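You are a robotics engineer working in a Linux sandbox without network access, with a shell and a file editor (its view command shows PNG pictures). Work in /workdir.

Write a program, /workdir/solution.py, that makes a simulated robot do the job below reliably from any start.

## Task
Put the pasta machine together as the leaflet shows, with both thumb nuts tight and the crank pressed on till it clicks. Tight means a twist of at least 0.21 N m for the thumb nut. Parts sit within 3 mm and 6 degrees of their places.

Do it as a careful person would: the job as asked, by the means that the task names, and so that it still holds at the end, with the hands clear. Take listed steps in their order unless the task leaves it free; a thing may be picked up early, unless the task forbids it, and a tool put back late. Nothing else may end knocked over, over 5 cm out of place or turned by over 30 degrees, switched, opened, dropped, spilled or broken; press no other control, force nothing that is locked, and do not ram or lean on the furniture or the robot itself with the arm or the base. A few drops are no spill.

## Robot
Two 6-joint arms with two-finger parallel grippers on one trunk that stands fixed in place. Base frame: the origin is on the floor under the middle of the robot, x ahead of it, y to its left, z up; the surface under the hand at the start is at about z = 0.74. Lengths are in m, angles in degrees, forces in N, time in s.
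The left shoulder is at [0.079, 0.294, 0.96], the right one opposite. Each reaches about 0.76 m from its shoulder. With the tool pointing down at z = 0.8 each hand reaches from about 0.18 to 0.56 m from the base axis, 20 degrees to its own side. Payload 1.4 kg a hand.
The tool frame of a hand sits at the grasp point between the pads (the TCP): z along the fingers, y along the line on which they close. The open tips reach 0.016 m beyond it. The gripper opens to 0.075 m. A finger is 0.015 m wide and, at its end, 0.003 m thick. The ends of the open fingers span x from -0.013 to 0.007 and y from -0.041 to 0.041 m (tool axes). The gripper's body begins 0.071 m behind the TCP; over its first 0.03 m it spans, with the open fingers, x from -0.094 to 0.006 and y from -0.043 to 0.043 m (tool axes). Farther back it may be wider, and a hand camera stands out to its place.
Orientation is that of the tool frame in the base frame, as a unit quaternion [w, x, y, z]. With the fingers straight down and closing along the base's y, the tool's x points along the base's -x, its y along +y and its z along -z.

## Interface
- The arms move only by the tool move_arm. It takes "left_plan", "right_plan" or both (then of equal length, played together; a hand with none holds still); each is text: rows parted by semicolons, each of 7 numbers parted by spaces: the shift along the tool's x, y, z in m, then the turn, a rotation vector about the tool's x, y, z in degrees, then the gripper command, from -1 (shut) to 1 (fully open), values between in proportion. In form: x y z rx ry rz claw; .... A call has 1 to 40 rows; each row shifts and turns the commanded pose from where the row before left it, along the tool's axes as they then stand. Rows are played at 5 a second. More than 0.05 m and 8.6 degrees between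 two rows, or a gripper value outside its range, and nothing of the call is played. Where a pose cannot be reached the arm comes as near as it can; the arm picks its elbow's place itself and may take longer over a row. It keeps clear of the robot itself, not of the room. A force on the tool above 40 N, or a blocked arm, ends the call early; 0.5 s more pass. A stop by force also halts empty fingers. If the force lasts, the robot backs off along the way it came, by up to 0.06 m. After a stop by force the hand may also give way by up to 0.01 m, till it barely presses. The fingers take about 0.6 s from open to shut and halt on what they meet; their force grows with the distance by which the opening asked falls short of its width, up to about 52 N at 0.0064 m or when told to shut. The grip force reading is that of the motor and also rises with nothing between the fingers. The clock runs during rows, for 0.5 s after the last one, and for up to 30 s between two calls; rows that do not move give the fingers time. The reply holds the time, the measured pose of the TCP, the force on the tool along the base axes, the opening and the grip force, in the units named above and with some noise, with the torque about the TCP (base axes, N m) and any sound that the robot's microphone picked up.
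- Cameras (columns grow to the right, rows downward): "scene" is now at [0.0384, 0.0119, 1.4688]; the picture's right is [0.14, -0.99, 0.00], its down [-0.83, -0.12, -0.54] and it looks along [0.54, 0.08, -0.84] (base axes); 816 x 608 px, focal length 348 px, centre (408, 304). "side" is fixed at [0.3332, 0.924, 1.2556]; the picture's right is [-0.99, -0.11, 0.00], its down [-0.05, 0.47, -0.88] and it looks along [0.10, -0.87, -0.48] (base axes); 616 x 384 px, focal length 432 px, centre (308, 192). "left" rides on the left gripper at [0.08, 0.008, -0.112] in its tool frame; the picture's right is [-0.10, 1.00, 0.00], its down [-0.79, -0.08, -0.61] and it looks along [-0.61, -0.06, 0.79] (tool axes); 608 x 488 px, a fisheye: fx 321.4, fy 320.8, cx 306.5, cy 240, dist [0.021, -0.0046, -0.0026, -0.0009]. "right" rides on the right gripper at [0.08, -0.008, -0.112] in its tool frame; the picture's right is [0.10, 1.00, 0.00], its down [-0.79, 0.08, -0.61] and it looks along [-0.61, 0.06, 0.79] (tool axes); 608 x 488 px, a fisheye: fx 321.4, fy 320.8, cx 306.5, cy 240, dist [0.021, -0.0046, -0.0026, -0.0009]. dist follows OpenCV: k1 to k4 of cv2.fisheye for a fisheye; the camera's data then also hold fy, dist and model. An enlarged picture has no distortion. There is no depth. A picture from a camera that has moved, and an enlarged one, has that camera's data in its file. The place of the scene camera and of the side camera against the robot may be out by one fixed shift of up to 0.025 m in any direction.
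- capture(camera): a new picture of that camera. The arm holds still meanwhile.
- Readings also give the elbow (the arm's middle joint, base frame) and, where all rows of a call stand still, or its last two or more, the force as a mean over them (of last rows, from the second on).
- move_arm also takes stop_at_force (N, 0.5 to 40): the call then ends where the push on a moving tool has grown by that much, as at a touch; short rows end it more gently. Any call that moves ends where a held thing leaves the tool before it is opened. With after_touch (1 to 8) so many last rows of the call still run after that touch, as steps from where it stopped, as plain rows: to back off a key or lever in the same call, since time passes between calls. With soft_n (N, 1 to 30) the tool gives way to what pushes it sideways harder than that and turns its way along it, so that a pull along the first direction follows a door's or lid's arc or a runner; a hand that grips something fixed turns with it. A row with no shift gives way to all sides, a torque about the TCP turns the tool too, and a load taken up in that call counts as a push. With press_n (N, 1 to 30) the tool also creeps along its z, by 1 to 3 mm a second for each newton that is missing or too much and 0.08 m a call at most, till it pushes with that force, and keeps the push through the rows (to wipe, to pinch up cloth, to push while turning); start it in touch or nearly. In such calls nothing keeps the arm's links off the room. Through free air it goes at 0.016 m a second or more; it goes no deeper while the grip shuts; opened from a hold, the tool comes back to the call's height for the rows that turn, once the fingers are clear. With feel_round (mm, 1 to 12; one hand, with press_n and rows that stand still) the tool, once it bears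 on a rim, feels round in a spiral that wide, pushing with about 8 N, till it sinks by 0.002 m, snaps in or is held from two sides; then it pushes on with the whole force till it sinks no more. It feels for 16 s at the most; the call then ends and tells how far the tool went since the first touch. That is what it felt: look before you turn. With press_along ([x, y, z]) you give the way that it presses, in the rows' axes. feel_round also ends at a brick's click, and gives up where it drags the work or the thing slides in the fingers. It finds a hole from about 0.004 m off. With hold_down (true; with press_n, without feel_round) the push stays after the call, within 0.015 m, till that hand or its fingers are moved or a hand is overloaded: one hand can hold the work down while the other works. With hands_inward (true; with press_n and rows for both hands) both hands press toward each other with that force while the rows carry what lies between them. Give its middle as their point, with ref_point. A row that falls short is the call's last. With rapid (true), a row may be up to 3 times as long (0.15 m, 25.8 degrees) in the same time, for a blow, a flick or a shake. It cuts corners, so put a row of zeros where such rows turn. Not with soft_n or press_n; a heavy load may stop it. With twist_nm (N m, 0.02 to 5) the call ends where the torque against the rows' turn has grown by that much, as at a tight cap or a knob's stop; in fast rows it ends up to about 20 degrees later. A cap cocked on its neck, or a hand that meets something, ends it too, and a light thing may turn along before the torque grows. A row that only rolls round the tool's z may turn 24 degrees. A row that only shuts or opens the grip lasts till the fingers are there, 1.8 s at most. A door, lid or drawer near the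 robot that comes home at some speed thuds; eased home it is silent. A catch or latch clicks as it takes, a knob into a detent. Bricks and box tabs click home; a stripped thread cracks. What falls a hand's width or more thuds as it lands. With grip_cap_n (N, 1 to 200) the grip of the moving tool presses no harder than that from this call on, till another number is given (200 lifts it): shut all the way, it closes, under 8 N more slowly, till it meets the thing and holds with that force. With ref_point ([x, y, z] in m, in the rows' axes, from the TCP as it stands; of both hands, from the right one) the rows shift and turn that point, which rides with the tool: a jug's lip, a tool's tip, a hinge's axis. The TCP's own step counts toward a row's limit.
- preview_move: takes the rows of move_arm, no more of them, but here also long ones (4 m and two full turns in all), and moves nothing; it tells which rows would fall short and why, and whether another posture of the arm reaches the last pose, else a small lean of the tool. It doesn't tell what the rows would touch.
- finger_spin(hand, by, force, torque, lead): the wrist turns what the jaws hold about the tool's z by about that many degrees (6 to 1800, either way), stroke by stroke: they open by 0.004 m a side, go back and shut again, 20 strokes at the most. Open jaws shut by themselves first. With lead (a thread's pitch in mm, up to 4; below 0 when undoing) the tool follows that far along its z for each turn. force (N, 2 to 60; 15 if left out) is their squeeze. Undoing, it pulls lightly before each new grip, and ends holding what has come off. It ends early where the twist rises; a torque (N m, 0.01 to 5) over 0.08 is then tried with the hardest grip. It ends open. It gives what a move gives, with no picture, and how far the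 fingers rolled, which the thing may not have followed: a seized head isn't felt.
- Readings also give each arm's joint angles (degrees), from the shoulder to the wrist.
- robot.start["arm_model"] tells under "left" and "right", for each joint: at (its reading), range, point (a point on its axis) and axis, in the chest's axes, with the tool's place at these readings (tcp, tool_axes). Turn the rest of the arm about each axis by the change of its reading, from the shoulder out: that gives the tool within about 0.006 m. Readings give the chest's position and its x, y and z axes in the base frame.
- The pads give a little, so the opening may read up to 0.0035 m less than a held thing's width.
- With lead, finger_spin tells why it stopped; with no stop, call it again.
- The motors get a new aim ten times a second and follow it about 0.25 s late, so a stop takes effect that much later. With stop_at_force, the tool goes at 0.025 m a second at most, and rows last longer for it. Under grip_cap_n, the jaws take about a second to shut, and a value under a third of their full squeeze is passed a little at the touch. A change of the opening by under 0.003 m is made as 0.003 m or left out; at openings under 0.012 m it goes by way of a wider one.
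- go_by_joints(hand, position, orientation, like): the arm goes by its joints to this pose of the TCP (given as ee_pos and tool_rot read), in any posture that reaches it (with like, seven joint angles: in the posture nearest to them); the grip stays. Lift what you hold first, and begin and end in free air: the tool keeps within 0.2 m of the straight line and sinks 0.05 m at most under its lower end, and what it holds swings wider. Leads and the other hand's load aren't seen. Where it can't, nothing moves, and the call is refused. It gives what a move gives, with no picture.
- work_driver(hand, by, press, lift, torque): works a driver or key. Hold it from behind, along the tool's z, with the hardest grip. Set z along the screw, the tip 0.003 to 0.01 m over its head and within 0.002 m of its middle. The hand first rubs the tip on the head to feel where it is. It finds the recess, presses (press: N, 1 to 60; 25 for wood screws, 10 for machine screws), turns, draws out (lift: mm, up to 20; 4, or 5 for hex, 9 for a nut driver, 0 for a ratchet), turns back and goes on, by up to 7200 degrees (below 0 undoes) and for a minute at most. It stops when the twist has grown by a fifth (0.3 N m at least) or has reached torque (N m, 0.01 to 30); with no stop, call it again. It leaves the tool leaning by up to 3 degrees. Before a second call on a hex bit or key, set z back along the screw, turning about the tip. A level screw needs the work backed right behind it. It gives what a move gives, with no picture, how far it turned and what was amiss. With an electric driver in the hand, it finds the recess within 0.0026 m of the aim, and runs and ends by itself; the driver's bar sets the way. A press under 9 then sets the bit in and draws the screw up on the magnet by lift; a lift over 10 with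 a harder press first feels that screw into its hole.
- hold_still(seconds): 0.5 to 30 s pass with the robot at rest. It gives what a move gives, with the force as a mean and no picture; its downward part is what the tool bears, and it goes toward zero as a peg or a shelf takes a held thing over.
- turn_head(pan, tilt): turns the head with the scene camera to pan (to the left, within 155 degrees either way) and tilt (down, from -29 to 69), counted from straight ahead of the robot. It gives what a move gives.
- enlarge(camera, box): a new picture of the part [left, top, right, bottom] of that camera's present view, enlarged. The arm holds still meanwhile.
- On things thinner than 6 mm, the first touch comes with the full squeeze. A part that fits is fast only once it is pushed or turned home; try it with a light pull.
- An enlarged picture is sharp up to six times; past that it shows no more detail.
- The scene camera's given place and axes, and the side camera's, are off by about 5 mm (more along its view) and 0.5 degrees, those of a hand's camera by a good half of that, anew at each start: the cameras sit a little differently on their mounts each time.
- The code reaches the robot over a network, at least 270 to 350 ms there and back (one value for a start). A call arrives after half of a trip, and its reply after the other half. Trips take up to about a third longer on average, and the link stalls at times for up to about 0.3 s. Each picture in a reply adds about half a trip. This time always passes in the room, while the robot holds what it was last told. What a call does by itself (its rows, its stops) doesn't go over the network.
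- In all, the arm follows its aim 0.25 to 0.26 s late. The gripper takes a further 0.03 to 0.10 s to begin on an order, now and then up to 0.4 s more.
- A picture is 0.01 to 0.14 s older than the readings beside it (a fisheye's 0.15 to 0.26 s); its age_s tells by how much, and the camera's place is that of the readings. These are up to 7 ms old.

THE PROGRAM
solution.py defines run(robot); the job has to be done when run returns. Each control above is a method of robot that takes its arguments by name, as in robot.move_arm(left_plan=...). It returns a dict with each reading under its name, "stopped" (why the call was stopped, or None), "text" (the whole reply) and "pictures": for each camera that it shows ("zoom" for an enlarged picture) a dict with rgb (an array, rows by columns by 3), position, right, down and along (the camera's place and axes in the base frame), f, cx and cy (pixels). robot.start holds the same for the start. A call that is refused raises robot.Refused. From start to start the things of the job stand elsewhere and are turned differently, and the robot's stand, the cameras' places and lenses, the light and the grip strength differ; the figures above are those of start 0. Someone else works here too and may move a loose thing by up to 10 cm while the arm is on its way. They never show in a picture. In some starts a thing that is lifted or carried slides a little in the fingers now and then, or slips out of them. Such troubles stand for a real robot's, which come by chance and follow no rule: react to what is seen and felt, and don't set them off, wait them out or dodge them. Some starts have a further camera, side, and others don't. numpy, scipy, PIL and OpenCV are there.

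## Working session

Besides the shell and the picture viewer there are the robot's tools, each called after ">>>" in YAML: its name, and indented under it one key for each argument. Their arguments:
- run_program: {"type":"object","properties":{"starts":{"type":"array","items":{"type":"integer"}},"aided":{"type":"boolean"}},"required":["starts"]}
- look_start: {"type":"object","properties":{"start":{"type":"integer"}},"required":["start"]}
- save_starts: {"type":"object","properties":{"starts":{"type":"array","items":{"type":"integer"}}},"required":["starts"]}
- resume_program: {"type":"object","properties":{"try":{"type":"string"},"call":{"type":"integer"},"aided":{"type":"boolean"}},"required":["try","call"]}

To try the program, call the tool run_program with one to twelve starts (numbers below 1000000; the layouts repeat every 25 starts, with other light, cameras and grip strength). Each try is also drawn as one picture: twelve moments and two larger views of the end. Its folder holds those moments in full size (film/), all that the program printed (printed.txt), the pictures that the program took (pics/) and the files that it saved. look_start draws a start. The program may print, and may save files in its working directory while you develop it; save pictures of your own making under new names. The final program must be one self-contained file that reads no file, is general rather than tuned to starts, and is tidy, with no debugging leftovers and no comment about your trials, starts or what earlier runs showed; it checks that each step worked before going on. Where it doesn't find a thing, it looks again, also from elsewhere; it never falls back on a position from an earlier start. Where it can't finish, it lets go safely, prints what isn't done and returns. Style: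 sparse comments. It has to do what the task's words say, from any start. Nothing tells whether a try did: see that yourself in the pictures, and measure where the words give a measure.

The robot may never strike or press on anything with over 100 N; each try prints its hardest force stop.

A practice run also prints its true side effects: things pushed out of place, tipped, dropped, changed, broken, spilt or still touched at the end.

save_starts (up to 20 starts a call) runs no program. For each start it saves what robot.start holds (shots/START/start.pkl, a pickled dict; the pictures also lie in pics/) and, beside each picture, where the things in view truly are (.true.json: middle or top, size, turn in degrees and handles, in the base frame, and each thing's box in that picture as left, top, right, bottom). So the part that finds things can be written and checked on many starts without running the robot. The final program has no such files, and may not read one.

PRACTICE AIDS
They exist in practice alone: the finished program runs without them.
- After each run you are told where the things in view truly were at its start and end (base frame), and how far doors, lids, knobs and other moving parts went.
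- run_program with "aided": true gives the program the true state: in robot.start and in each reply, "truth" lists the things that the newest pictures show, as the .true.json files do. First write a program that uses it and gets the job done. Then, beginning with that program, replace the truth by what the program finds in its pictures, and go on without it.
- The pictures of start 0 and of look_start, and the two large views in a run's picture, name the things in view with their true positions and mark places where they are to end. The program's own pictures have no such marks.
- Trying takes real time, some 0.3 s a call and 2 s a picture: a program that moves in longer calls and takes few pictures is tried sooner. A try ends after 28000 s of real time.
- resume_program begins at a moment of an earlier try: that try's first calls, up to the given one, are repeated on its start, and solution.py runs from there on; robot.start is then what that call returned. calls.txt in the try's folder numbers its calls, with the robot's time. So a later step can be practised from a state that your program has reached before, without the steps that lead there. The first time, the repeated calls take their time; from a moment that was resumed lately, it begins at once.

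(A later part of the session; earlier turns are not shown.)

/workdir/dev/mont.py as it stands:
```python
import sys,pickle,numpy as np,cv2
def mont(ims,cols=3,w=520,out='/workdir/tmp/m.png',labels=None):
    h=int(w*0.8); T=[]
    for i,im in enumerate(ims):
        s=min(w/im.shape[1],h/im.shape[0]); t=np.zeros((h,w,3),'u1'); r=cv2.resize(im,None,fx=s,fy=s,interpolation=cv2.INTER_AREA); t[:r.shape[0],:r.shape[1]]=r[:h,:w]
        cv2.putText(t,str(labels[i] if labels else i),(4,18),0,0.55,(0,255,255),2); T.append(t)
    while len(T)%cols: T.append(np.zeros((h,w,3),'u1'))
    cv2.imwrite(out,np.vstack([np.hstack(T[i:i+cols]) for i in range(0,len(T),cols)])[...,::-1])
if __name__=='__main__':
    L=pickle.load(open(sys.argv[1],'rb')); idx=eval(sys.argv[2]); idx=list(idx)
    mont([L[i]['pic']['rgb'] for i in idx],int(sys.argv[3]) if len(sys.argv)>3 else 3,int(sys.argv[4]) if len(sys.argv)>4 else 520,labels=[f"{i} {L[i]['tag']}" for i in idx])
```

>>> run_program:
  starts: [35,36,37,39,40,42,45,47]

```text
start 35: the program ran to its end; ended at 1958 s after 1020 calls; force stops 0; side effects: none; picture: runs/039_start35/film.png
truly, at the start (base frame, m): pasta machine frame middle [0.519, -0.039, 0.823], turned 8.0 degrees; drive roller middle [0.403, 0.233, 0.769], turned 0.0 degrees; smooth roller middle [0.465, 0.24, 0.769], turned 0.0 degrees; grooved roller middle [0.527, 0.24, 0.769], turned 0.0 degrees; grooved roller middle [0.589, 0.241, 0.769], turned 0.0 degrees; gear middle [0.324, 0.343, 0.764], turned 0.0 degrees; gear middle [0.325, 0.291, 0.764], turned 0.0 degrees; gear middle [0.325, 0.239, 0.764], turned 0.0 degrees; gear middle [0.326, 0.187, 0.764], turned 0.0 degrees; bearing block middle [0.297, -0.42, 0.763], turned 123.0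 degrees; bearing block middle [0.352, -0.352, 0.763], turned 156.0 degrees; bearing block middle [0.374, -0.399, 0.763], turned -24.0 degrees; bearing block middle [0.43, -0.386, 0.763], turned 8.0 degrees; keeper bar middle [0.556, -0.308, 0.756], turned -106.0 degrees; keeper bar middle [0.549, -0.359, 0.756], turned -92.0 degrees; feed table middle [0.427, -0.278, 0.759], turned 89.0 degrees
truly, at the end (base frame, m): pasta machine frame middle [0.436, -0.074, 0.823], turned -103.0 degrees; drive roller middle [0.448, -0.098, 0.82], turned -14.0 degrees; smooth roller middle [0.449, -0.092, 0.851], turned -13.0 degrees; grooved roller middle [0.379, -0.076, 0.82], turned -13.0 degrees; grooved roller middle [0.379, -0.076, 0.851], turned -13.0 degrees; gear middle [0.397, 0.002, 0.85], turned -13.0 degrees; gear middle [0.468, -0.015, 0.82], turned -14.0 degrees; gear middle [0.398, 0.002, 0.82], turned 167.0 degrees; gear middle [0.467, -0.015, 0.85], turned -14.0 degrees; bearing block middle [0.464, -0.028, 0.872], turned 77.0 degrees; bearing block middle [0.434, -0.156, 0.872], turned -103.0 degrees; bearing block middle [0.394, -0.011, 0.872], turned 77.0 degrees; bearing block middle [0.364, -0.139, 0.872], turned 76.0 degrees; keeper bar middle [0.429, -0.02, 0.889], turned -103.0 degrees; keeper bar middle [0.398, -0.147, 0.889], turned -103.0 degrees; feed table middle [0.507, -0.106, 0.829], turned 77.0 degrees
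Setback: no way to fit the guard.
Setback: no free way for the right arm.
Setback: no free way for the right arm.
Setback: no free way for the right arm.
Setback: no free way for the right arm.

start 36: the program ran to its end; ended at 2201 s after 1142 calls; force stops 0; side effects: none; picture: runs/039_start36/film.png
truly, at the start (base frame, m): pasta machine frame middle [0.547, 0.01, 0.823], turned -120.0 degrees; drive roller middle [0.457, 0.332, 0.769], turned 0.0 degrees; smooth roller middle [0.519, 0.339, 0.769], turned 0.0 degrees; grooved roller middle [0.581, 0.339, 0.769], turned 0.0 degrees; grooved roller middle [0.643, 0.339, 0.769], turned 0.0 degrees; gear middle [0.378, 0.443, 0.764], turned 0.0 degrees; gear middle [0.379, 0.391, 0.764], turned 0.0 degrees; gear middle [0.379, 0.339, 0.764], turned 0.0 degrees; gear middle [0.379, 0.287, 0.764], turned 0.0 degrees; bearing block middle [0.311, -0.238, 0.75], turned 68.0 degrees; bearing block middle [0.486, -0.179, 0.763], turned 82.0 degrees; bearing block middle [0.309, -0.28, 0.75], turned 180.0 degrees; bearing block middle [0.397, -0.406, 0.763], turned 16.0 degrees; keeper bar middle [0.631, -0.186, 0.756], turned -98.0 degrees; keeper bar middle [0.674, -0.261, 0.756], turned -79.0 degrees; feed table middle [0.502, -0.262, 0.762], turned 38.0 degrees
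truly, at the end (base frame, m): pasta machine frame middle [0.436, 0.04, 0.823], turned -90.0 degrees; drive roller middle [0.453, 0.019, 0.82], turned -1.0 degrees; smooth roller middle [0.453, 0.026, 0.851], turned -1.0 degrees; grooved roller middle [0.381, 0.025, 0.82], turned 0.0 degrees; grooved roller middle [0.381, 0.025, 0.851], turned 0.0 degrees; gear middle [0.382, 0.105, 0.82], turned 0.0 degrees; gear middle [0.453, 0.104, 0.85], turned 180.0 degrees; gear middle [0.381, 0.108, 0.85], turned 0.0 degrees; gear middle [0.454, 0.106, 0.82], turned -2.0 degrees; bearing block middle [0.454, 0.091, 0.872], turned -91.0 degrees; bearing block middle [0.453, -0.041, 0.872], turned 90.0 degrees; bearing block middle [0.382, 0.092, 0.872], turned 90.0 degrees; bearing block middle [0.378, -0.061, 0.866], turned 179.0 degrees; keeper bar middle [0.417, -0.041, 0.885], turned -91.0 degrees; keeper bar middle [0.417, 0.091, 0.889], turned -91.0 degrees; feed table middle [0.513, 0.024, 0.829], turned 89.0 degrees
Setback: the block was not gripped.
Setback: the nut lies otherwise than planned for.
Setback: the nut lies otherwise than planned for.
Setback: the crank side nut is not tight.
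Setback: the crank is not in its seat.
Setback: no way to fit the crank.
Setback: the crank is not where it was seen.
Setback: no way to fit the crank.
Setback: no way to fit the crank.
Setback: no way to fit the crank.
Setback: no way to fit the crank.
Setback: no way to fit the crank.
Setback: no way to fit the crank.
Setback: no way to fit the crank.
Setback: no way to fit the crank.
Setback: no way to fit the crank.

start 37: the program ran to its end; ended at 1858 s after 1011 calls; force stops 0; side effects: none; picture: runs/039_start37/film.png
truly, at the start (base frame, m): pasta machine frame middle [0.499, 0.147, 0.823], turned 165.0 degrees; drive roller middle [0.404, 0.43, 0.769], turned 2.0 degrees; smooth roller middle [0.466, 0.439, 0.769], turned 2.0 degrees; grooved roller middle [0.528, 0.441, 0.769], turned 2.0 degrees; grooved roller middle [0.59, 0.443, 0.769], turned 2.0 degrees; gear middle [0.322, 0.539, 0.764], turned 2.0 degrees; gear middle [0.324, 0.487, 0.764], turned 2.0 degrees; gear middle [0.326, 0.435, 0.764], turned 2.0 degrees; gear middle [0.328, 0.383, 0.764], turned 2.0 degrees; bearing block middle [0.524, -0.229, 0.763], turned -88.0 degrees; bearing block middle [0.322, -0.041, 0.754], turned 96.0 degrees; bearing block middle [0.363, -0.202, 0.763], turned -153.0 degrees; bearing block middle [0.327, -0.313, 0.763], turned 100.0 degrees; keeper bar middle [0.477, -0.1, 0.756], turned -4.0 degrees; keeper bar middle [0.591, -0.189, 0.756], turned 169.0 degrees; feed table middle [0.32, -0.131, 0.759], turned 4.0 degrees
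truly, at the end (base frame, m): pasta machine frame middle [0.373, 0.109, 0.823], turned 102.0 degrees; drive roller middle [0.352, 0.126, 0.82], turned -168.0 degrees; smooth roller middle [0.353, 0.12, 0.851], turned 12.0 degrees; grooved roller middle [0.424, 0.136, 0.82], turned -168.0 degrees; grooved roller middle [0.423, 0.134, 0.851], turned 12.0 degrees; gear middle [0.44, 0.057, 0.82], turned 12.0 degrees; gear middle [0.439, 0.057, 0.85], turned 12.0 degrees; gear middle [0.37, 0.041, 0.85], turned 12.0 degrees; gear middle [0.37, 0.042, 0.82], turned -168.0 degrees; bearing block middle [0.437, 0.071, 0.872], turned -78.0 degrees; bearing block middle [0.366, 0.056, 0.872], turned 102.0 degrees; bearing block middle [0.41, 0.2, 0.872], turned -78.0 degrees; bearing block middle [0.339, 0.185, 0.872], turned -78.0 degrees; keeper bar middle [0.402, 0.063, 0.889], turned -78.0 degrees; keeper bar middle [0.375, 0.193, 0.889], turned -78.0 degrees; feed table middle [0.294, 0.108, 0.829], turned -78.0 degrees
Setback: the smooth roller was not gripped.
Setback: the left arm was stopped: something is in its way.
Setback: the right arm was stopped: something is in its way.

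start 39: the program ran to its end; ended at 2094 s after 1170 calls; force stops 0; side effects: none; picture: runs/039_start39/film.png
truly, at the start (base frame, m): pasta machine frame middle [0.405, -0.119, 0.823], turned 0.0 degrees; drive roller middle [0.325, 0.237, 0.769], turned 0.0 degrees; smooth roller middle [0.387, 0.244, 0.769], turned 0.0 degrees; grooved roller middle [0.449, 0.244, 0.769], turned 0.0 degrees; grooved roller middle [0.511, 0.244, 0.769], turned 0.0 degrees; gear middle [0.247, 0.349, 0.764], turned 0.0 degrees; gear middle [0.247, 0.297, 0.764], turned 0.0 degrees; gear middle [0.247, 0.245, 0.764], turned 0.0 degrees; gear middle [0.247, 0.193, 0.764], turned 0.0 degrees; bearing block middle [0.208, -0.233, 0.75], turned -71.0 degrees; bearing block middle [0.307, -0.242, 0.754], turned 72.0 degrees; bearing block middle [0.402, -0.415, 0.763], turned 123.0 degrees; bearing block middle [0.409, -0.355, 0.763], turned -97.0 degrees; keeper bar middle [0.483, -0.296, 0.756], turned 94.0 degrees; keeper bar middle [0.532, -0.401, 0.755], turned -111.0 degrees; feed table middle [0.262, -0.357, 0.758], turned 145.0 degrees
truly, at the end (base frame, m): pasta machine frame middle [0.396, -0.057, 0.823], turned -106.0 degrees; drive roller middle [0.408, -0.082, 0.82], turned 164.0 degrees; smooth roller middle [0.409, -0.075, 0.851], turned -16.0 degrees; grooved roller middle [0.34, -0.057, 0.82], turned -16.0 degrees; grooved roller middle [0.34, -0.055, 0.851], turned -16.0 degrees; gear middle [0.432, 0.004, 0.85], turned -16.0 degrees; gear middle [0.361, 0.02, 0.85], turned -16.0 degrees; gear middle [0.432, 0.003, 0.82], turned -16.0 degrees; gear middle [0.362, 0.02, 0.82], turned -16.0 degrees; bearing block middle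 [0.427, -0.013, 0.872], turned 74.0 degrees; bearing block middle [0.39, -0.14, 0.872], turned 74.0 degrees; bearing block middle [0.358, 0.007, 0.872], turned 74.0 degrees; bearing block middle [0.322, -0.12, 0.872], turned -106.0 degrees; keeper bar middle [0.357, -0.129, 0.889], turned 74.0 degrees; keeper bar middle [0.392, -0.003, 0.889], turned -106.0 degrees; feed table middle [0.466, -0.093, 0.829], turned -106.0 degrees
Setback: the left arm was stopped: left hand out of reach, approached as far as the arm can.
Setback: the back gear side block does not go in.
Setback: the back gear side block does not go in.

start 40: the program ran to its end; ended at 2110 s after 1112 calls; force stops 0; side effects: none; picture: runs/039_start40/film.png
truly, at the start (base frame, m): pasta machine frame middle [0.48, -0.225, 0.823], turned -176.0 degrees; drive roller middle [0.384, 0.093, 0.769], turned 1.0 degrees; smooth roller middle [0.446, 0.101, 0.769], turned 1.0 degrees; grooved roller middle [0.508, 0.102, 0.769], turned 1.0 degrees; grooved roller middle [0.57, 0.104, 0.769], turned 1.0 degrees; gear middle [0.303, 0.203, 0.764], turned 1.0 degrees; gear middle [0.304, 0.151, 0.764], turned 1.0 degrees; gear middle [0.306, 0.099, 0.764], turned 1.0 degrees; gear middle [0.307, 0.047, 0.764], turned 1.0 degrees; bearing block middle [0.291, -0.399, 0.754], turned -62.0 degrees; bearing block middle [0.386, -0.398, 0.754], turned -103.0 degrees; bearing block middle [0.301, -0.531, 0.763], turned -62.0 degrees; bearing block middle [0.24, -0.645, 0.763], turned -119.0 degrees; keeper bar middle [0.556, -0.396, 0.751], turned 99.0 degrees; keeper bar middle [0.5, -0.556, 0.756], turned -105.0 degrees; feed table middle [0.457, -0.48, 0.759], turned 7.0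 degrees
truly, at the end (base frame, m): pasta machine frame middle [0.356, -0.204, 0.823], turned -114.0 degrees; drive roller middle [0.364, -0.23, 0.82], turned 156.0 degrees; smooth roller middle [0.366, -0.224, 0.851], turned 156.0 degrees; grooved roller middle [0.3, -0.196, 0.82], turned -24.0 degrees; grooved roller middle [0.3, -0.196, 0.851], turned -24.0 degrees; gear middle [0.398, -0.151, 0.85], turned -24.0 degrees; gear middle [0.332, -0.123, 0.85], turned 156.0 degrees; gear middle [0.399, -0.151, 0.82], turned 156.0 degrees; gear middle [0.332, -0.123, 0.82], turned -24.0 degrees; bearing block middle [0.393, -0.164, 0.872], turned 67.0 degrees; bearing block middle [0.326, -0.135, 0.872], turned 67.0 degrees; bearing block middle [0.34, -0.285, 0.872], turned 66.0 degrees; bearing block middle [0.274, -0.256, 0.872], turned 66.0 degrees; keeper bar middle [0.306, -0.27, 0.889], turned 67.0 degrees; keeper bar middle [0.359, -0.149, 0.889], turned -113.0 degrees; feed table middle [0.421, -0.249, 0.829], turned 66.0 degrees
Setback: the right arm was stopped: stopped in row 4 (right hand): the held thing left the tool; the commanded pose is now the measured one.
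Setback: the keeper has slipped out of the hand.
Setback: the keeper lies otherwise than planned for.
Setback: the nut lies otherwise than planned for.
Setback: the left arm was stopped: stopped in row 4 (left hand): the held thing left the tool; the commanded pose is now the measured one.
Setback: the nut has slipped out of the hand.
Setback: the crank has not clicked.
Setback: the crank has not clicked.
Setback: the crank has not clicked.

start 42: the program ran to its end; ended at 1976 s after 1055 calls; force stops 1, the hardest at 40 N; side effects: none; picture: runs/039_start42/film.png
truly, at the start (base frame, m): pasta machine frame middle [0.545, 0.039, 0.823], turned 3.0 degrees; drive roller middle [0.394, 0.341, 0.769], turned 0.0 degrees; smooth roller middle [0.456, 0.347, 0.769], turned 0.0 degrees; grooved roller middle [0.518, 0.347, 0.769], turned 0.0 degrees; grooved roller middle [0.58, 0.346, 0.769], turned 0.0 degrees; gear middle [0.317, 0.453, 0.764], turned 0.0 degrees; gear middle [0.317, 0.401, 0.764], turned 0.0 degrees; gear middle [0.316, 0.349, 0.764], turned 0.0 degrees; gear middle [0.316, 0.297, 0.764], turned 0.0 degrees; bearing block middle [0.374, -0.335, 0.763], turned 35.0 degrees; bearing block middle [0.298, -0.281, 0.763], turned 166.0 degrees; bearing block middle [0.483, -0.318, 0.763], turned 145.0 degrees; bearing block middle [0.3, -0.148, 0.754], turned -97.0 degrees; keeper bar middle [0.559, -0.203, 0.756], turned -121.0 degrees; keeper bar middle [0.568, -0.304, 0.756], turned -39.0 degrees; feed table middle [0.418, -0.189, 0.755], turned 83.0 degrees
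truly, at the end (base frame, m): pasta machine frame middle [0.367, 0.048, 0.823], turned 92.0 degrees; drive roller middle [0.349, 0.068, 0.82], turned 2.0 degrees; smooth roller middle [0.349, 0.062, 0.851], turned 2.0 degrees; grooved roller middle [0.421, 0.065, 0.82], turned -178.0 degrees; grooved roller middle [0.421, 0.066, 0.851], turned -178.0 degrees; gear middle [0.424, -0.014, 0.82], turned 2.0 degrees; gear middle [0.352, -0.019, 0.85], turned -178.0 degrees; gear middle [0.352, -0.018, 0.82], turned -178.0 degrees; gear middle [0.425, -0.016, 0.85], turned -178.0 degrees; bearing block middle [0.419, 0.132, 0.872], turned 92.0 degrees; bearing block middle [0.423, 0.0, 0.872], turned 92.0 degrees; bearing block middle [0.347, 0.129, 0.872], turned 92.0 degrees; bearing block middle [0.352, -0.003, 0.872], turned -88.0 degrees; keeper bar middle [0.387, -0.002, 0.889], turned -87.0 degrees; keeper bar middle [0.383, 0.13, 0.889], turned -87.0 degrees; feed table middle [0.289, 0.061, 0.829], turned 93.0 degrees
Setback: the keeper was not gripped.
Setback: the keeper was not gripped.
Setback: the keeper lies otherwise than planned for.
Setback: the keeper was not gripped.
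Setback: the right arm was stopped: something is in its way.

start 45: the program ran to its end; ended at 2185 s after 1099 calls; force stops 0; side effects: none; picture: runs/039_start45/film.png
truly, at the start (base frame, m): pasta machine frame middle [0.446, 0.077, 0.823], turned 89.0 degrees; drive roller middle [0.382, 0.384, 0.769], turned 4.0 degrees; smooth roller middle [0.443, 0.394, 0.769], turned 4.0 degrees; grooved roller middle [0.505, 0.398, 0.769], turned 4.0 degrees; grooved roller middle [0.567, 0.403, 0.769], turned 4.0 degrees; gear middle [0.296, 0.49, 0.764], turned 4.0 degrees; gear middle [0.3, 0.438, 0.764], turned 4.0 degrees; gear middle [0.303, 0.386, 0.764], turned 4.0 degrees; gear middle [0.307, 0.334, 0.764], turned 4.0 degrees; bearing block middle [0.495, -0.359, 0.763], turned -26.0 degrees; bearing block middle [0.287, -0.096, 0.754], turned -133.0 degrees; bearing block middle [0.349, -0.141, 0.763], turned 103.0 degrees; bearing block middle [0.255, -0.284, 0.763], turned 159.0 degrees; keeper bar middle [0.431, -0.113, 0.756], turned 125.0 degrees; keeper bar middle [0.535, -0.245, 0.756], turned -119.0 degrees; feed table middle [0.374, -0.23, 0.76], turned 21.0 degrees
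truly, at the end (base frame, m): pasta machine frame middle [0.323, 0.056, 0.823], turned -100.0 degrees; drive roller middle [0.336, 0.033, 0.82], turned -10.0 degrees; smooth roller middle [0.338, 0.039, 0.851], turned -10.0 degrees; grooved roller middle [0.267, 0.051, 0.82], turned -10.0 degrees; grooved roller middle [0.266, 0.051, 0.851], turned -10.0 degrees; gear middle [0.281, 0.129, 0.82], turned -10.0 degrees; gear middle [0.281, 0.131, 0.85], turned 170.0 degrees; gear middle [0.352, 0.117, 0.85], turned -10.0 degrees; gear middle [0.352, 0.118, 0.82], turned 170.0 degrees; bearing block middle [0.279, 0.116, 0.872], turned -101.0 degrees; bearing block middle [0.349, 0.103, 0.872], turned 80.0 degrees; bearing block middle [0.325, -0.026, 0.872], turned 80.0 degrees; bearing block middle [0.255, -0.014, 0.872], turned 80.0 degrees; keeper bar middle [0.29, -0.02, 0.889], turned 80.0 degrees; keeper bar middle [0.315, 0.109, 0.889], turned -101.0 degrees; feed table middle [0.396, 0.027, 0.829], turned 80.0 degrees
Setback: the left arm was stopped: stopped in row 4 (left hand): the held thing left the tool; the commanded pose is now the measured one.
Setback: the drive roller has slipped out of the hand.
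Setback: the right arm was stopped: stopped in row 4 (right hand): the held thing left the tool; the commanded pose is now the measured one.
Setback: the block has slipped out of the hand.
Setback: the right arm was stopped: stopped in row 1 (right hand): the held thing left the tool; the commanded pose is now the measured one.
Setback: the block has slipped out of the hand.
Setback: the block was not gripped.
Setback: the nut lies otherwise than planned for.
Setback: the nut is not where it was seen.

start 47: the program ran to its end; ended at 2036 s after 1031 calls; force stops 0; side effects: none; picture: runs/039_start47/film.png
truly, at the start (base frame, m): pasta machine frame middle [0.315, 0.116, 0.823], turned -82.0 degrees; drive roller middle [0.306, 0.451, 0.769], turned 6.0 degrees; smooth roller middle [0.367, 0.464, 0.769], turned 6.0 degrees; grooved roller middle [0.428, 0.471, 0.769], turned 6.0 degrees; grooved roller middle [0.49, 0.477, 0.769], turned 6.0 degrees; gear middle [0.217, 0.554, 0.764], turned 6.0 degrees; gear middle [0.222, 0.502, 0.764], turned 6.0 degrees; gear middle [0.227, 0.451, 0.764], turned 6.0 degrees; gear middle [0.233, 0.399, 0.764], turned 6.0 degrees; bearing block middle [0.248, -0.177, 0.763], turned -153.0 degrees; bearing block middle [0.477, -0.208, 0.763], turned 72.0 degrees; bearing block middle [0.461, -0.034, 0.75], turned 43.0 degrees; bearing block middle [0.297, -0.095, 0.763], turned 10.0 degrees; keeper bar middle [0.516, -0.064, 0.756], turned -163.0 degrees; keeper bar middle [0.464, -0.168, 0.756], turned -92.0 degrees; feed table middle [0.344, -0.131, 0.763], turned -92.0 degrees
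truly, at the end (base frame, m): pasta machine frame middle [0.315, 0.116, 0.823], turned -82.0 degrees; drive roller middle [0.336, 0.098, 0.82], turned 8.0 degrees; smooth roller middle [0.334, 0.104, 0.851], turned -172.0 degrees; grooved roller middle [0.264, 0.093, 0.82], turned 8.0 degrees; grooved roller middle [0.263, 0.093, 0.851], turned 8.0 degrees; gear middle [0.324, 0.186, 0.82], turned 8.0 degrees; gear middle [0.253, 0.172, 0.82], turned -172.0 degrees; gear middle [0.323, 0.184, 0.85], turned 8.0 degrees; gear middle [0.252, 0.173, 0.85], turned -172.0 degrees; bearing block middle [0.272, 0.028, 0.872], turned -82.0 degrees; bearing block middle [0.343, 0.038, 0.872], turned 98.0 degrees; bearing block middle [0.326, 0.169, 0.872], turned -82.0 degrees; bearing block middle [0.255, 0.159, 0.872], turned -83.0 degrees; keeper bar middle [0.289, 0.164, 0.889], turned -82.0 degrees; keeper bar middle [0.309, 0.032, 0.889], turned -82.0 degrees; feed table middle [0.394, 0.111, 0.829], turned -83.0 degrees
Setback: the nut lies otherwise than planned for.
Setback: the right arm was stopped: stopped in row 4 (right hand): the held thing left the tool; the commanded pose is now the measured one.
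Setback: the crank has slipped out of the hand.
Setback: the crank has not clicked.
Setback: the crank is not in its seat.
Setback: no way to fit the crank.
Setback: no way to fit the crank.
Setback: no way to fit the crank.
Setback: no way to fit the crank.
Setback: no way to fit the crank.
Setback: no way to fit the crank.
Setback: no way to fit the crank.
Setback: no way to fit the crank.
```

```bash
cd /workdir; for s in 35 36 37 39 40 42 45 47; do echo == $s; grep -E "UNDONE|mem" runs/039_start$s/log.txt; done; ls runs/039_start35 runs/039_start35/film; cat dev/lg.sh; cat dev/stats.py; cat dev/see.py
```

```text
== 35
1020 UNDONE ()
1020 mem 329
== 36
1142 UNDONE (crank)
1142 mem 335
== 37
1011 UNDONE ()
1011 mem 534
== 39
1170 UNDONE ()
1170 mem 440
== 40
1112 UNDONE ()
1112 mem 589
== 42
1055 UNDONE ()
1055 mem 434
== 45
1099 UNDONE ()
1099 mem 432
== 47
1031 UNDONE (crank)
1031 mem 513
runs/039_start35:
calls.txt
ck
film
film.png
log.txt
pics
printed.txt
raw
raw.txt
see
solution.py
track.pkl

runs/039_start35/film:
00_0s.png
01_82s.png
02_149s.png
03_226s.png
04_354s.png
05_539s.png
06_738s.png
07_962s.png
08_1187s.png
09_1463s.png
10_1665s.png
11_1958s.png
#!/bin/bash
# lg.sh run from to
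awk -v a=${2:-0} -v b=${3:-99999} '$1>=a && $1<=b' /workdir/runs/$1*/log.txt | grep -v ' turn ' | grep -v "${4:-XXXX}" | cut -c1-${W:-190}
import sys,glob,re
# stats.py runprefix : per seat, misses and offsets at home
rows={}
for d in sorted(sum((glob.glob(f'/workdir/runs/{p}_*') for p in sys.argv[1].split(',')),[])):
    label=None
    for l in open(d+'/log.txt'):
        w=l.split()
        if len(w)<2: continue
        if w[1]=='plan': label=' '.join(w[2:]).split(' [')[0]; hold=l.split('(')[-1].split(')')[0]; miss=0; home=''; first=None
        if w[1]=='peck' or w[1]=='thread': miss=int(w[2])
        if w[1]=='home?': home=' '.join(w[2:])
        if w[1]=='thread': home=' '.join(w[3:])
        if w[1:3]==['SEE','seated'] and label and label in l:
            rows.setdefault(label,[]).append(f"{d.split('start')[-1]:>3} {w[0]:>4} ({hold:6}) m{miss:<2} {home:26} | "+l.split(label)[1].strip()); label=None
        if w[1]=='SETBACK' and 'does not' in l: rows.setdefault(label,[]).append(f"{d.split('start')[-1]:>3} {w[0]:>4} ({hold:6}) FAIL")
for k,v in rows.items():
    if len(sys.argv)>2 and not re.search(sys.argv[2],k): continue
    print(k); print('\n'.join(v))
import sys,glob,cv2
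from mont import mont
# see.py run pattern[,pattern] cols w
fs=[]
for run in sys.argv[1].split(','):
    d=sorted(glob.glob(f'/workdir/runs/{run}*'))[0]
    for p in sys.argv[2].split(','): fs+=sorted(glob.glob(f'{d}/see/{int(p):04d}_*.jpg' if p.isdigit() else f'{d}/see/*{p}*.jpg'))
fs=fs[:int(sys.argv[5])] if len(sys.argv)>5 else fs[:24]
mont([cv2.imread(f)[...,::-1] for f in fs],int(sys.argv[3]) if len(sys.argv)>3 else 4,int(sys.argv[4]) if len(sys.argv)>4 else 400,labels=[f.split('start')[-1].replace('/see/',':')[:-4] for f in fs])
```

View /workdir/runs/039_start42/film.png

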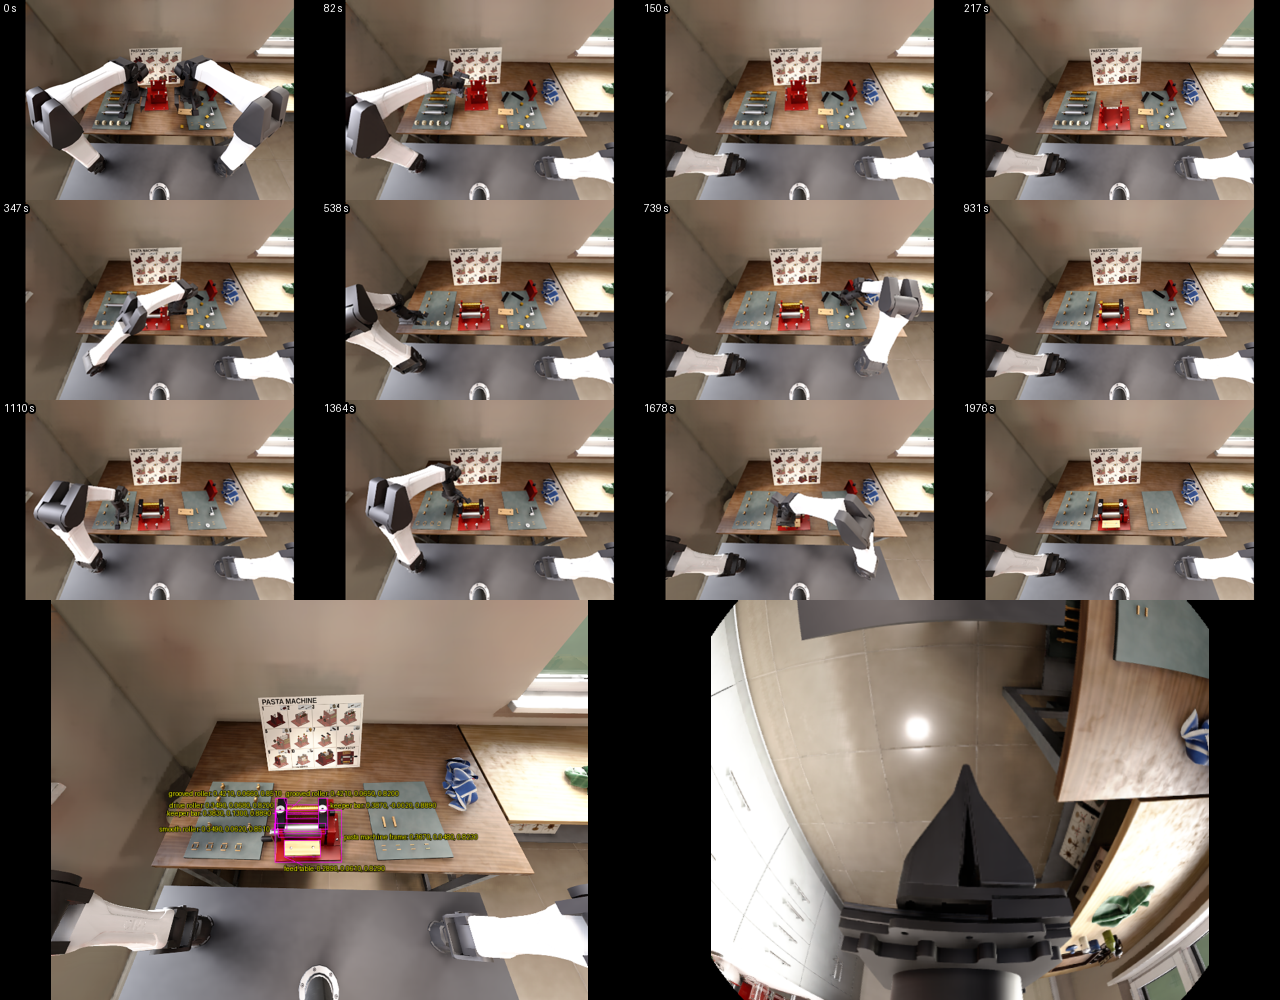

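```bash
cd /workdir; python3 dev/stats.py 039 'gear$' | cut -c1-150
```

```text
lower back gear
 35  166 (0 14  ) m1  -0.80 [0.00 0.06 1.30]     | 0.61 [0.19 -0.19 0.93] [-0.00 1.19 0.03] 0.42
 36  165 (0 14  ) m0  -0.82 [0.00 -0.28 0.93]    | 0.60 [0.13 -0.05 0.37] [-0.00 0.70 0.08] 0.41
 37  190 (0 12  ) m0  -2.96 [0.00 -0.55 3.58]    | 0.38 [0.28 0.04 -0.86] [0.00 1.50 0.24] 0.19
 39  182 (0 14  ) m1  0.66 [0.00 -0.61 0.78]     | 0.75 [-1.83 -0.60 0.78] [-0.00 0.73 1.04] 0.42
 40  226 (1 12  ) m1  -3.20 [0.00 -0.05 0.20]    | 0.48 [0.79 -0.18 -0.31] [0.00 1.89 0.15] 0.20
 42  178 (0 12  ) m0  -3.08 [0.00 -0.34 0.77]    | 0.32 [0.74 0.18 0.37] [0.00 1.23 0.28] 0.18
 45  246 (0 12  ) m0  -0.67 [0.00 -0.33 -0.60]   | 0.46 [0.42 -0.25 -0.17] [-0.00 0.81 0.57] 0.14
 47  150 (0 14  ) m0  -0.52 [0.00 -0.73 1.03]    | 0.71 [-1.38 -0.26 0.54] [-0.00 0.44 0.15] 0.40
lower front gear
 35  196 (0 14  ) m1  -0.50 [0.00 0.07 -0.03]    | 0.66 [0.24 0.05 0.98] [-0.00 0.33 0.66] 0.33
 36  198 (0 14  ) m3  -1.18 [0.00 0.25 1.88]     | 0.62 [0.23 0.47 0.09] [0.00 0.99 -0.06] 0.41
 37  220 (0 12  ) m0  -0.55 [0.00 -0.38 -0.77]   | 0.51 [0.09 -0.36 -0.20] [-0.00 0.43 -0.30] 0.15
 39  208 (0 14  ) m0  -0.60 [0.00 -0.85 0.52]    | 0.65 [0.32 -0.32 0.18] [-0.00 0.73 0.31] 0.42
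 40  195 (1 12  ) m0  -2.42 [0.00 0.78 -0.80]    | 0.48 [0.38 0.27 -0.48] [-0.00 1.09 0.52] 0.19
 42  208 (0 12  ) m0  -0.80 [0.00 -0.01 -0.48]   | 0.40 [0.38 0.30 -0.67] [-0.00 0.75 0.13] 0.13
 45  273 (0 14  ) m1  -0.87 [0.00 0.38 0.15]     | 0.62 [0.41 0.55 0.15] [0.00 1.17 0.10] 0.39
 47  172 (0 14  ) m0  -0.81 [0.00 1.41 -0.13]    | 0 [0.00 0.00 -0.00] [0.00 0.00 -0.00] 0.02618
upper back gear
 35  277 (0 14  ) m1  -0.47 [0.00 0.08 0.36]     | 0.64 [0.41 -0.23 2.19] [-0.00 1.07 0.32] 0.49
 36  280 (0 14  ) m0  -0.46 [0.00 0.37 0.50]     | 0.68 [0.27 0.41 0.51] [-0.00 1.18 0.55] 0.47
 37  327 (0 12  ) m1  -1.75 [0.00 0.76 0.84]     | 0.45 [0.11 0.69 -0.49] [0.00 0.59 -0.51] 0.39
 39  294 (0 14  ) m0  -0.77 [0.00 -0.13 0.85]    | 0.69 [0.49 -0.42 0.47] [-0.00 1.12 0.26] 0.46
 40  313 (0 14  ) m0  -0.88 [0.00 0.07 1.04]     | 0.69 [0.25 -0.15 0.69] [-0.00 0.76 0.61] 0.44
 42  299 (0 12  ) m3  -1.70 [0.00 -0.30 0.41]    | 0.39 [0.13 0.43 -0.84] [0.00 1.10 -0.61] 0.39
 45  352 (0 12  ) m0  -2.11 [0.00 0.75 0.39]     | 0.48 [0.95 0.43 -0.39] [0.00 1.52 0.25] 0.38
 47  251 (0 14  ) m1  -0.88 [0.00 0.78 0.46]     | 0.65 [0.51 -0.11 0.55] [-0.00 1.15 -0.12] 0.47
upper front gear
 35  303 (0 14  ) m0  -0.50 [0.00 0.29 0.93]     | 0.63 [0.44 0.45 1.83] [-0.00 1.01 -0.05] 0.50
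 36  309 (0 14  ) m0  -0.76 [0.00 0.28 0.65]     | 0.66 [0.37 0.14 0.68] [-0.00 0.91 0.01] 0.47
 37  351 (0 12  ) m0  -1.27 [0.00 0.70 0.40]     | 0.41 [-0.07 0.12 -0.80] [-0.00 1.01 0.19] 0.36
 39  321 (0 14  ) m0  -0.64 [0.00 -0.43 0.48]    | 0.69 [0.49 -0.23 0.63] [-0.00 1.09 0.10] 0.47
 40  347 (1 12  ) m0  0.46 [0.00 0.40 -1.93]     | 0.49 [0.27 -0.06 -0.45] [-0.00 1.50 0.15] 0.38
 42  324 (0 12  ) m1  -0.43 [0.00 -0.55 -0.59]   | 0.45 [-1.17 -0.19 1.85] [-0.00 0.52 -0.05] 0.38
 45  375 (0 12  ) m0  -1.44 [0.00 -0.00 -0.11]   | 0.45 [0.63 -0.69 -0.44] [-0.00 1.40 0.72] 0.36
 47  275 (0 14  ) m0  -0.87 [0.00 -0.07 0.31]    | 0.66 [0.93 0.42 1.21] [-0.00 0.12 0.13] 0.39
```

```bash
cd /workdir; for s in 35 36 37 39 40 42 45 47; do echo == $s; grep -E "SETBACK|AGAIN" runs/039_start$s/log.txt | cut -c1-90 | uniq -f1 | tr '\n' ';' | sed 's/SETBACK //g'; echo; done
```

```text
== 35
787 no way to fit the guard;823 no free way for the right arm;
== 36
340 AGAIN front crank side block;346 the block was not gripped;707 the nut lies otherwise than planned for;899 the crank side nut is not tight;1061 the crank is not in its seat;1069 no way to fit the crank;1078 the crank is not where it was seen;1086 no way to fit the crank;
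== 37
230 the smooth roller was not gripped;434 the left arm was stopped: something is in its way;533 the right arm was stopped: something is in its way;
== 39
406 the left arm was stopped: left hand out of reach, approached as far as the arm;513 the back gear side block does not go in;
== 40
470 the right arm was stopped: stopped in row 4 (right hand): the held thing left ;470 the keeper has slipped out of the hand;512 the keeper lies otherwise than planned for;689 the nut lies otherwise than planned for;712 the left arm was stopped: stopped in row 4 (left hand): the held thing left th;712 the nut has slipped out of the hand;1009 the crank has not clicked;
== 42
437 AGAIN front crank side block;488 the keeper was not gripped;520 the keeper lies otherwise than planned for;537 the keeper was not gripped;922 AGAIN feed table;956 the right arm was stopped: something is in its way;
== 45
184 the left arm was stopped: stopped in row 4 (left hand): the held thing left th;184 the drive roller has slipped out of the hand;385 the right arm was stopped: stopped in row 4 (right hand): the held thing left ;385 the block has slipped out of the hand;533 the right arm was stopped: stopped in row 1 (right hand): the held thing left ;533 the block has slipped out of the hand;553 the block was not gripped;800 the nut lies otherwise than planned for;812 the nut is not where it was seen;
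== 47
455 the nut lies otherwise than planned for;833 the right arm was stopped: stopped in row 4 (right hand): the held thing left ;833 the crank has slipped out of the hand;906 the crank has not clicked;926 the crank is not in its seat;940 no way to fit the crank;
```

```bash
cd /workdir; W=210 dev/lg.sh 039_start36 312 400 'way ' | head -90; ls shots/0/pics; head -c 600 shots/0/pics/*scene*.true.json
```

```text
313 SEE spot block 0.86 0.86 [-5.70 -1.02 -1.82] 2.12
319 at grip [0.87 0.33 -0.14] [0.25 0.30 -0.13 0.22 0.15 -0.01]
320 gripped 21.20 22.00 [0.69 0.12 -0.25]
321 lifted 21.20 [0.27 -0.10 -0.07 0.12 0.15 0.31] [0.10 -0.20 -1.50]
322 SEE held block 0.84 [-0.57 0.52 0.85] [0.49 -1.01 0.34] 1.00 1
322 MARK taken t=565 real=744 cpu=100
326 SEE held block 0.87 [-5.59 -0.02 5.60] [0.21 -6.79 -0.22] 1.00 1.00
326 SEE aim 0.45 [0.83 2.70 0.89] [-0.17 0.33 0.84]
331 hover 23.83 [-1.39 0.31 0.00] [-0.01 -0.10 -0.27 0.39 -0.05 -0.26]
332 SEE held block 0.67 [-0.90 0.01 1.41] [0.07 -0.27 -0.10] 1.00 0.50
332 SEE aim 0.44 [-0.75 -0.77 0.57] [-0.02 0.19 0.10]
332 MARK hover t=578 real=760 cpu=101
333 peck 0 8.00 -> 6.21 [-0.00 0.00 0.00] [2.22 -0.41 0.00] [-0.23 -0.43 0.08]
334 peck 0 -5.00 -> -1.76 [-0.00 0.00 0.00] [3.27 0.15 0.00] [-0.19 -0.44 0.07]
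335 shove -2.60 [3.42 -1.40 0.00]
336 SEE held block 0.74 [0.23 -0.00 -0.16] [-0.08 0.40 0.06] 1.00 0.50
336 SEE aim 0.39 [-1.80 1.03 -0.46] [0.10 0.04 -0.56]
336 home? -2.05 [4.59 0.44 0.00]
340 SEE seated front crank side block 0.34 [1.58 -4.43 4.30] [-0.67 3.79 -0.65] 1.00
340 AGAIN front crank side block
343 at grip [0.86 -0.92 -1.24] [0.21 -0.32 0.66 -0.52 0.13 -0.11]
344 gripped 0 23.20 [0.27 -0.70 -1.39]
346 SETBACK the block was not gripped
354 SURVEY [446.54 44.49] -90.61 guar0.58 feed0.35 keep0.80 keep0.80 bloc0.83 bloc0.78 bloc0.70 cran0.41 nut0.57 nut0.50
354 plan back crank side block [0.49 -0.18 0.76] 1.82 (1 141) False
356 SEE spot block 0.65 0.65 [-3.41 -2.48 -1.40] 1.20
362 at grip [0.15 -0.61 0.30] [0.25 0.02 0.09 0.20 0.04 0.21]
363 gripped 18.70 19.00 [0.28 -0.90 0.56]
365 lifted 18.70 [0.20 -0.13 -0.07 0.36 0.04 0.24] [2.40 0.60 -1.60]
366 SEE held block 0.70 [-0.22 0.60 1.70] [-0.62 -0.03 -0.27] 1.00 1
366 MARK taken t=641 real=834 cpu=120
368 SEE held block 0.77 [-0.26 0.07 0.53] [0.14 -0.16 0.05] 1.00 0.50
368 SEE aim 0.54 [-0.78 -0.03 -0.98] [0.02 -0.10 0.12]
373 hover 21.92 [0.29 0.97 0.00] [-0.07 0.12 -0.41 0.11 0.13 0.13]
374 SEE held block 0.71 [-0.13 -0.01 0.23] [-0.20 0.20 -0.06] 1.00 0.50
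374 SEE aim 0.54 [-0.42 0.71 0.76] [-0.00 -0.18 0.20]
374 MARK hover t=651 real=845 cpu=121
375 peck 0 8.00 -> 7.51 [-0.00 0.00 0.00] [2.00 -0.06 0.00] [-0.09 -0.21 -0.15]
376 peck 0 -5.00 -> 3.92 [-0.00 0.00 0.00] [1.99 -0.28 0.00] [-0.11 -0.26 -0.10]
377 shove 3.84 [0.49 -1.67 0.00]
378 peck 1 -3.16 -> -0.65 [0.46 0.42 0.00] [0.37 0.06 0.00] [-0.21 -0.05 0.39]
379 shove -1.19 [-0.16 -0.67 0.00]
380 SEE held block 0.77 [0.70 0.02 -0.81] [0.04 2.06 -0.16] 0.53 0.04073
380 SEE aim 0.51 [-1.72 0.34 -0.67] [0.10 0.02 -0.15]
380 home? -0.63 [0.09 0.98 0.00]
384 SEE seated back crank side block 0.76 [-0.33 -1.11 1.21] [-2.97 0.14 0.21] 0.74
384 MARK back crank side block t=666 real=865 cpu=121
384 plan front gear side block [0.32 -0.28 0.75] 15.22 (1 18) True
386 SEE spot block 0.79 0.79 [-4.34 0.82 0.14] 0.92
389 at grip [-0.12 0.02 1.10] [-0.03 0.06 0.40 -0.51 0.01 -0.24]
390 gripped 21.60 22.00 [-0.15 -0.42 1.07]
391 lifted 21.60 [-0.03 -0.07 -0.10 0.34 -0.02 -0.16] [0.30 1.20 -1.10]
392 SEE held block 0.89 [1.16 0.60 -0.05] [-0.46 0.13 -0.40] 1.00 1
392 MARK taken t=679 real=878 cpu=123
394 SEE held block 0.78 [-0.18 -0.08 0.28] [-0.53 0.79 -0.02] 1.00 0.50
397 laid 0 [-0.89 0.75 -1.25]
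399 MARK laid t=691 real=891 cpu=123
399 plan front gear side block [0.44 -0.23 0.76] 6.16 (0 11) False
000_left.json
000_left.png
000_left.true.json
000_right.json
000_right.png
000_right.true.json
000_scene.json
000_scene.png
000_scene.true.json
000_side.json
000_side.png
000_side.true.json
{"time_s": 0.0, "things": [{"name": "pasta machine frame", "centre": [0.523, 0.063, 0.823], "size": [0.23, 0.187, 0.166], "yaw": -84.0, "tilt": 0, "foot_top_z": [0.74, 0.906], "box": [364, 254, 461, 337]}, {"name": "drive roller", "centre": [0.452, 0.382, 0.769], "size": [0.031, 0.031, 0.195], "yaw": 1.0, "tilt": 90, "foot_top_z": [0.752, 0.786], "box": [240, 296, 319, 314]}, {"name": "smooth roller", "centre": [0.514, 0.39, 0.769], "size": [0.031, 0.031, 0.182], "yaw": 1.0, "tilt": 90, "foot_top_z": [0.752, 0.787], "box": [249, 276, 321, 293]}, {"name": "grooved roller", "centre": [0.576, 0.3
```

```bash
cd /workdir/dev; rm -f ../tmp/m.png; python3 see.py 039_start36 322,326,332,336,340 3 520
```

```text
(no output)
```

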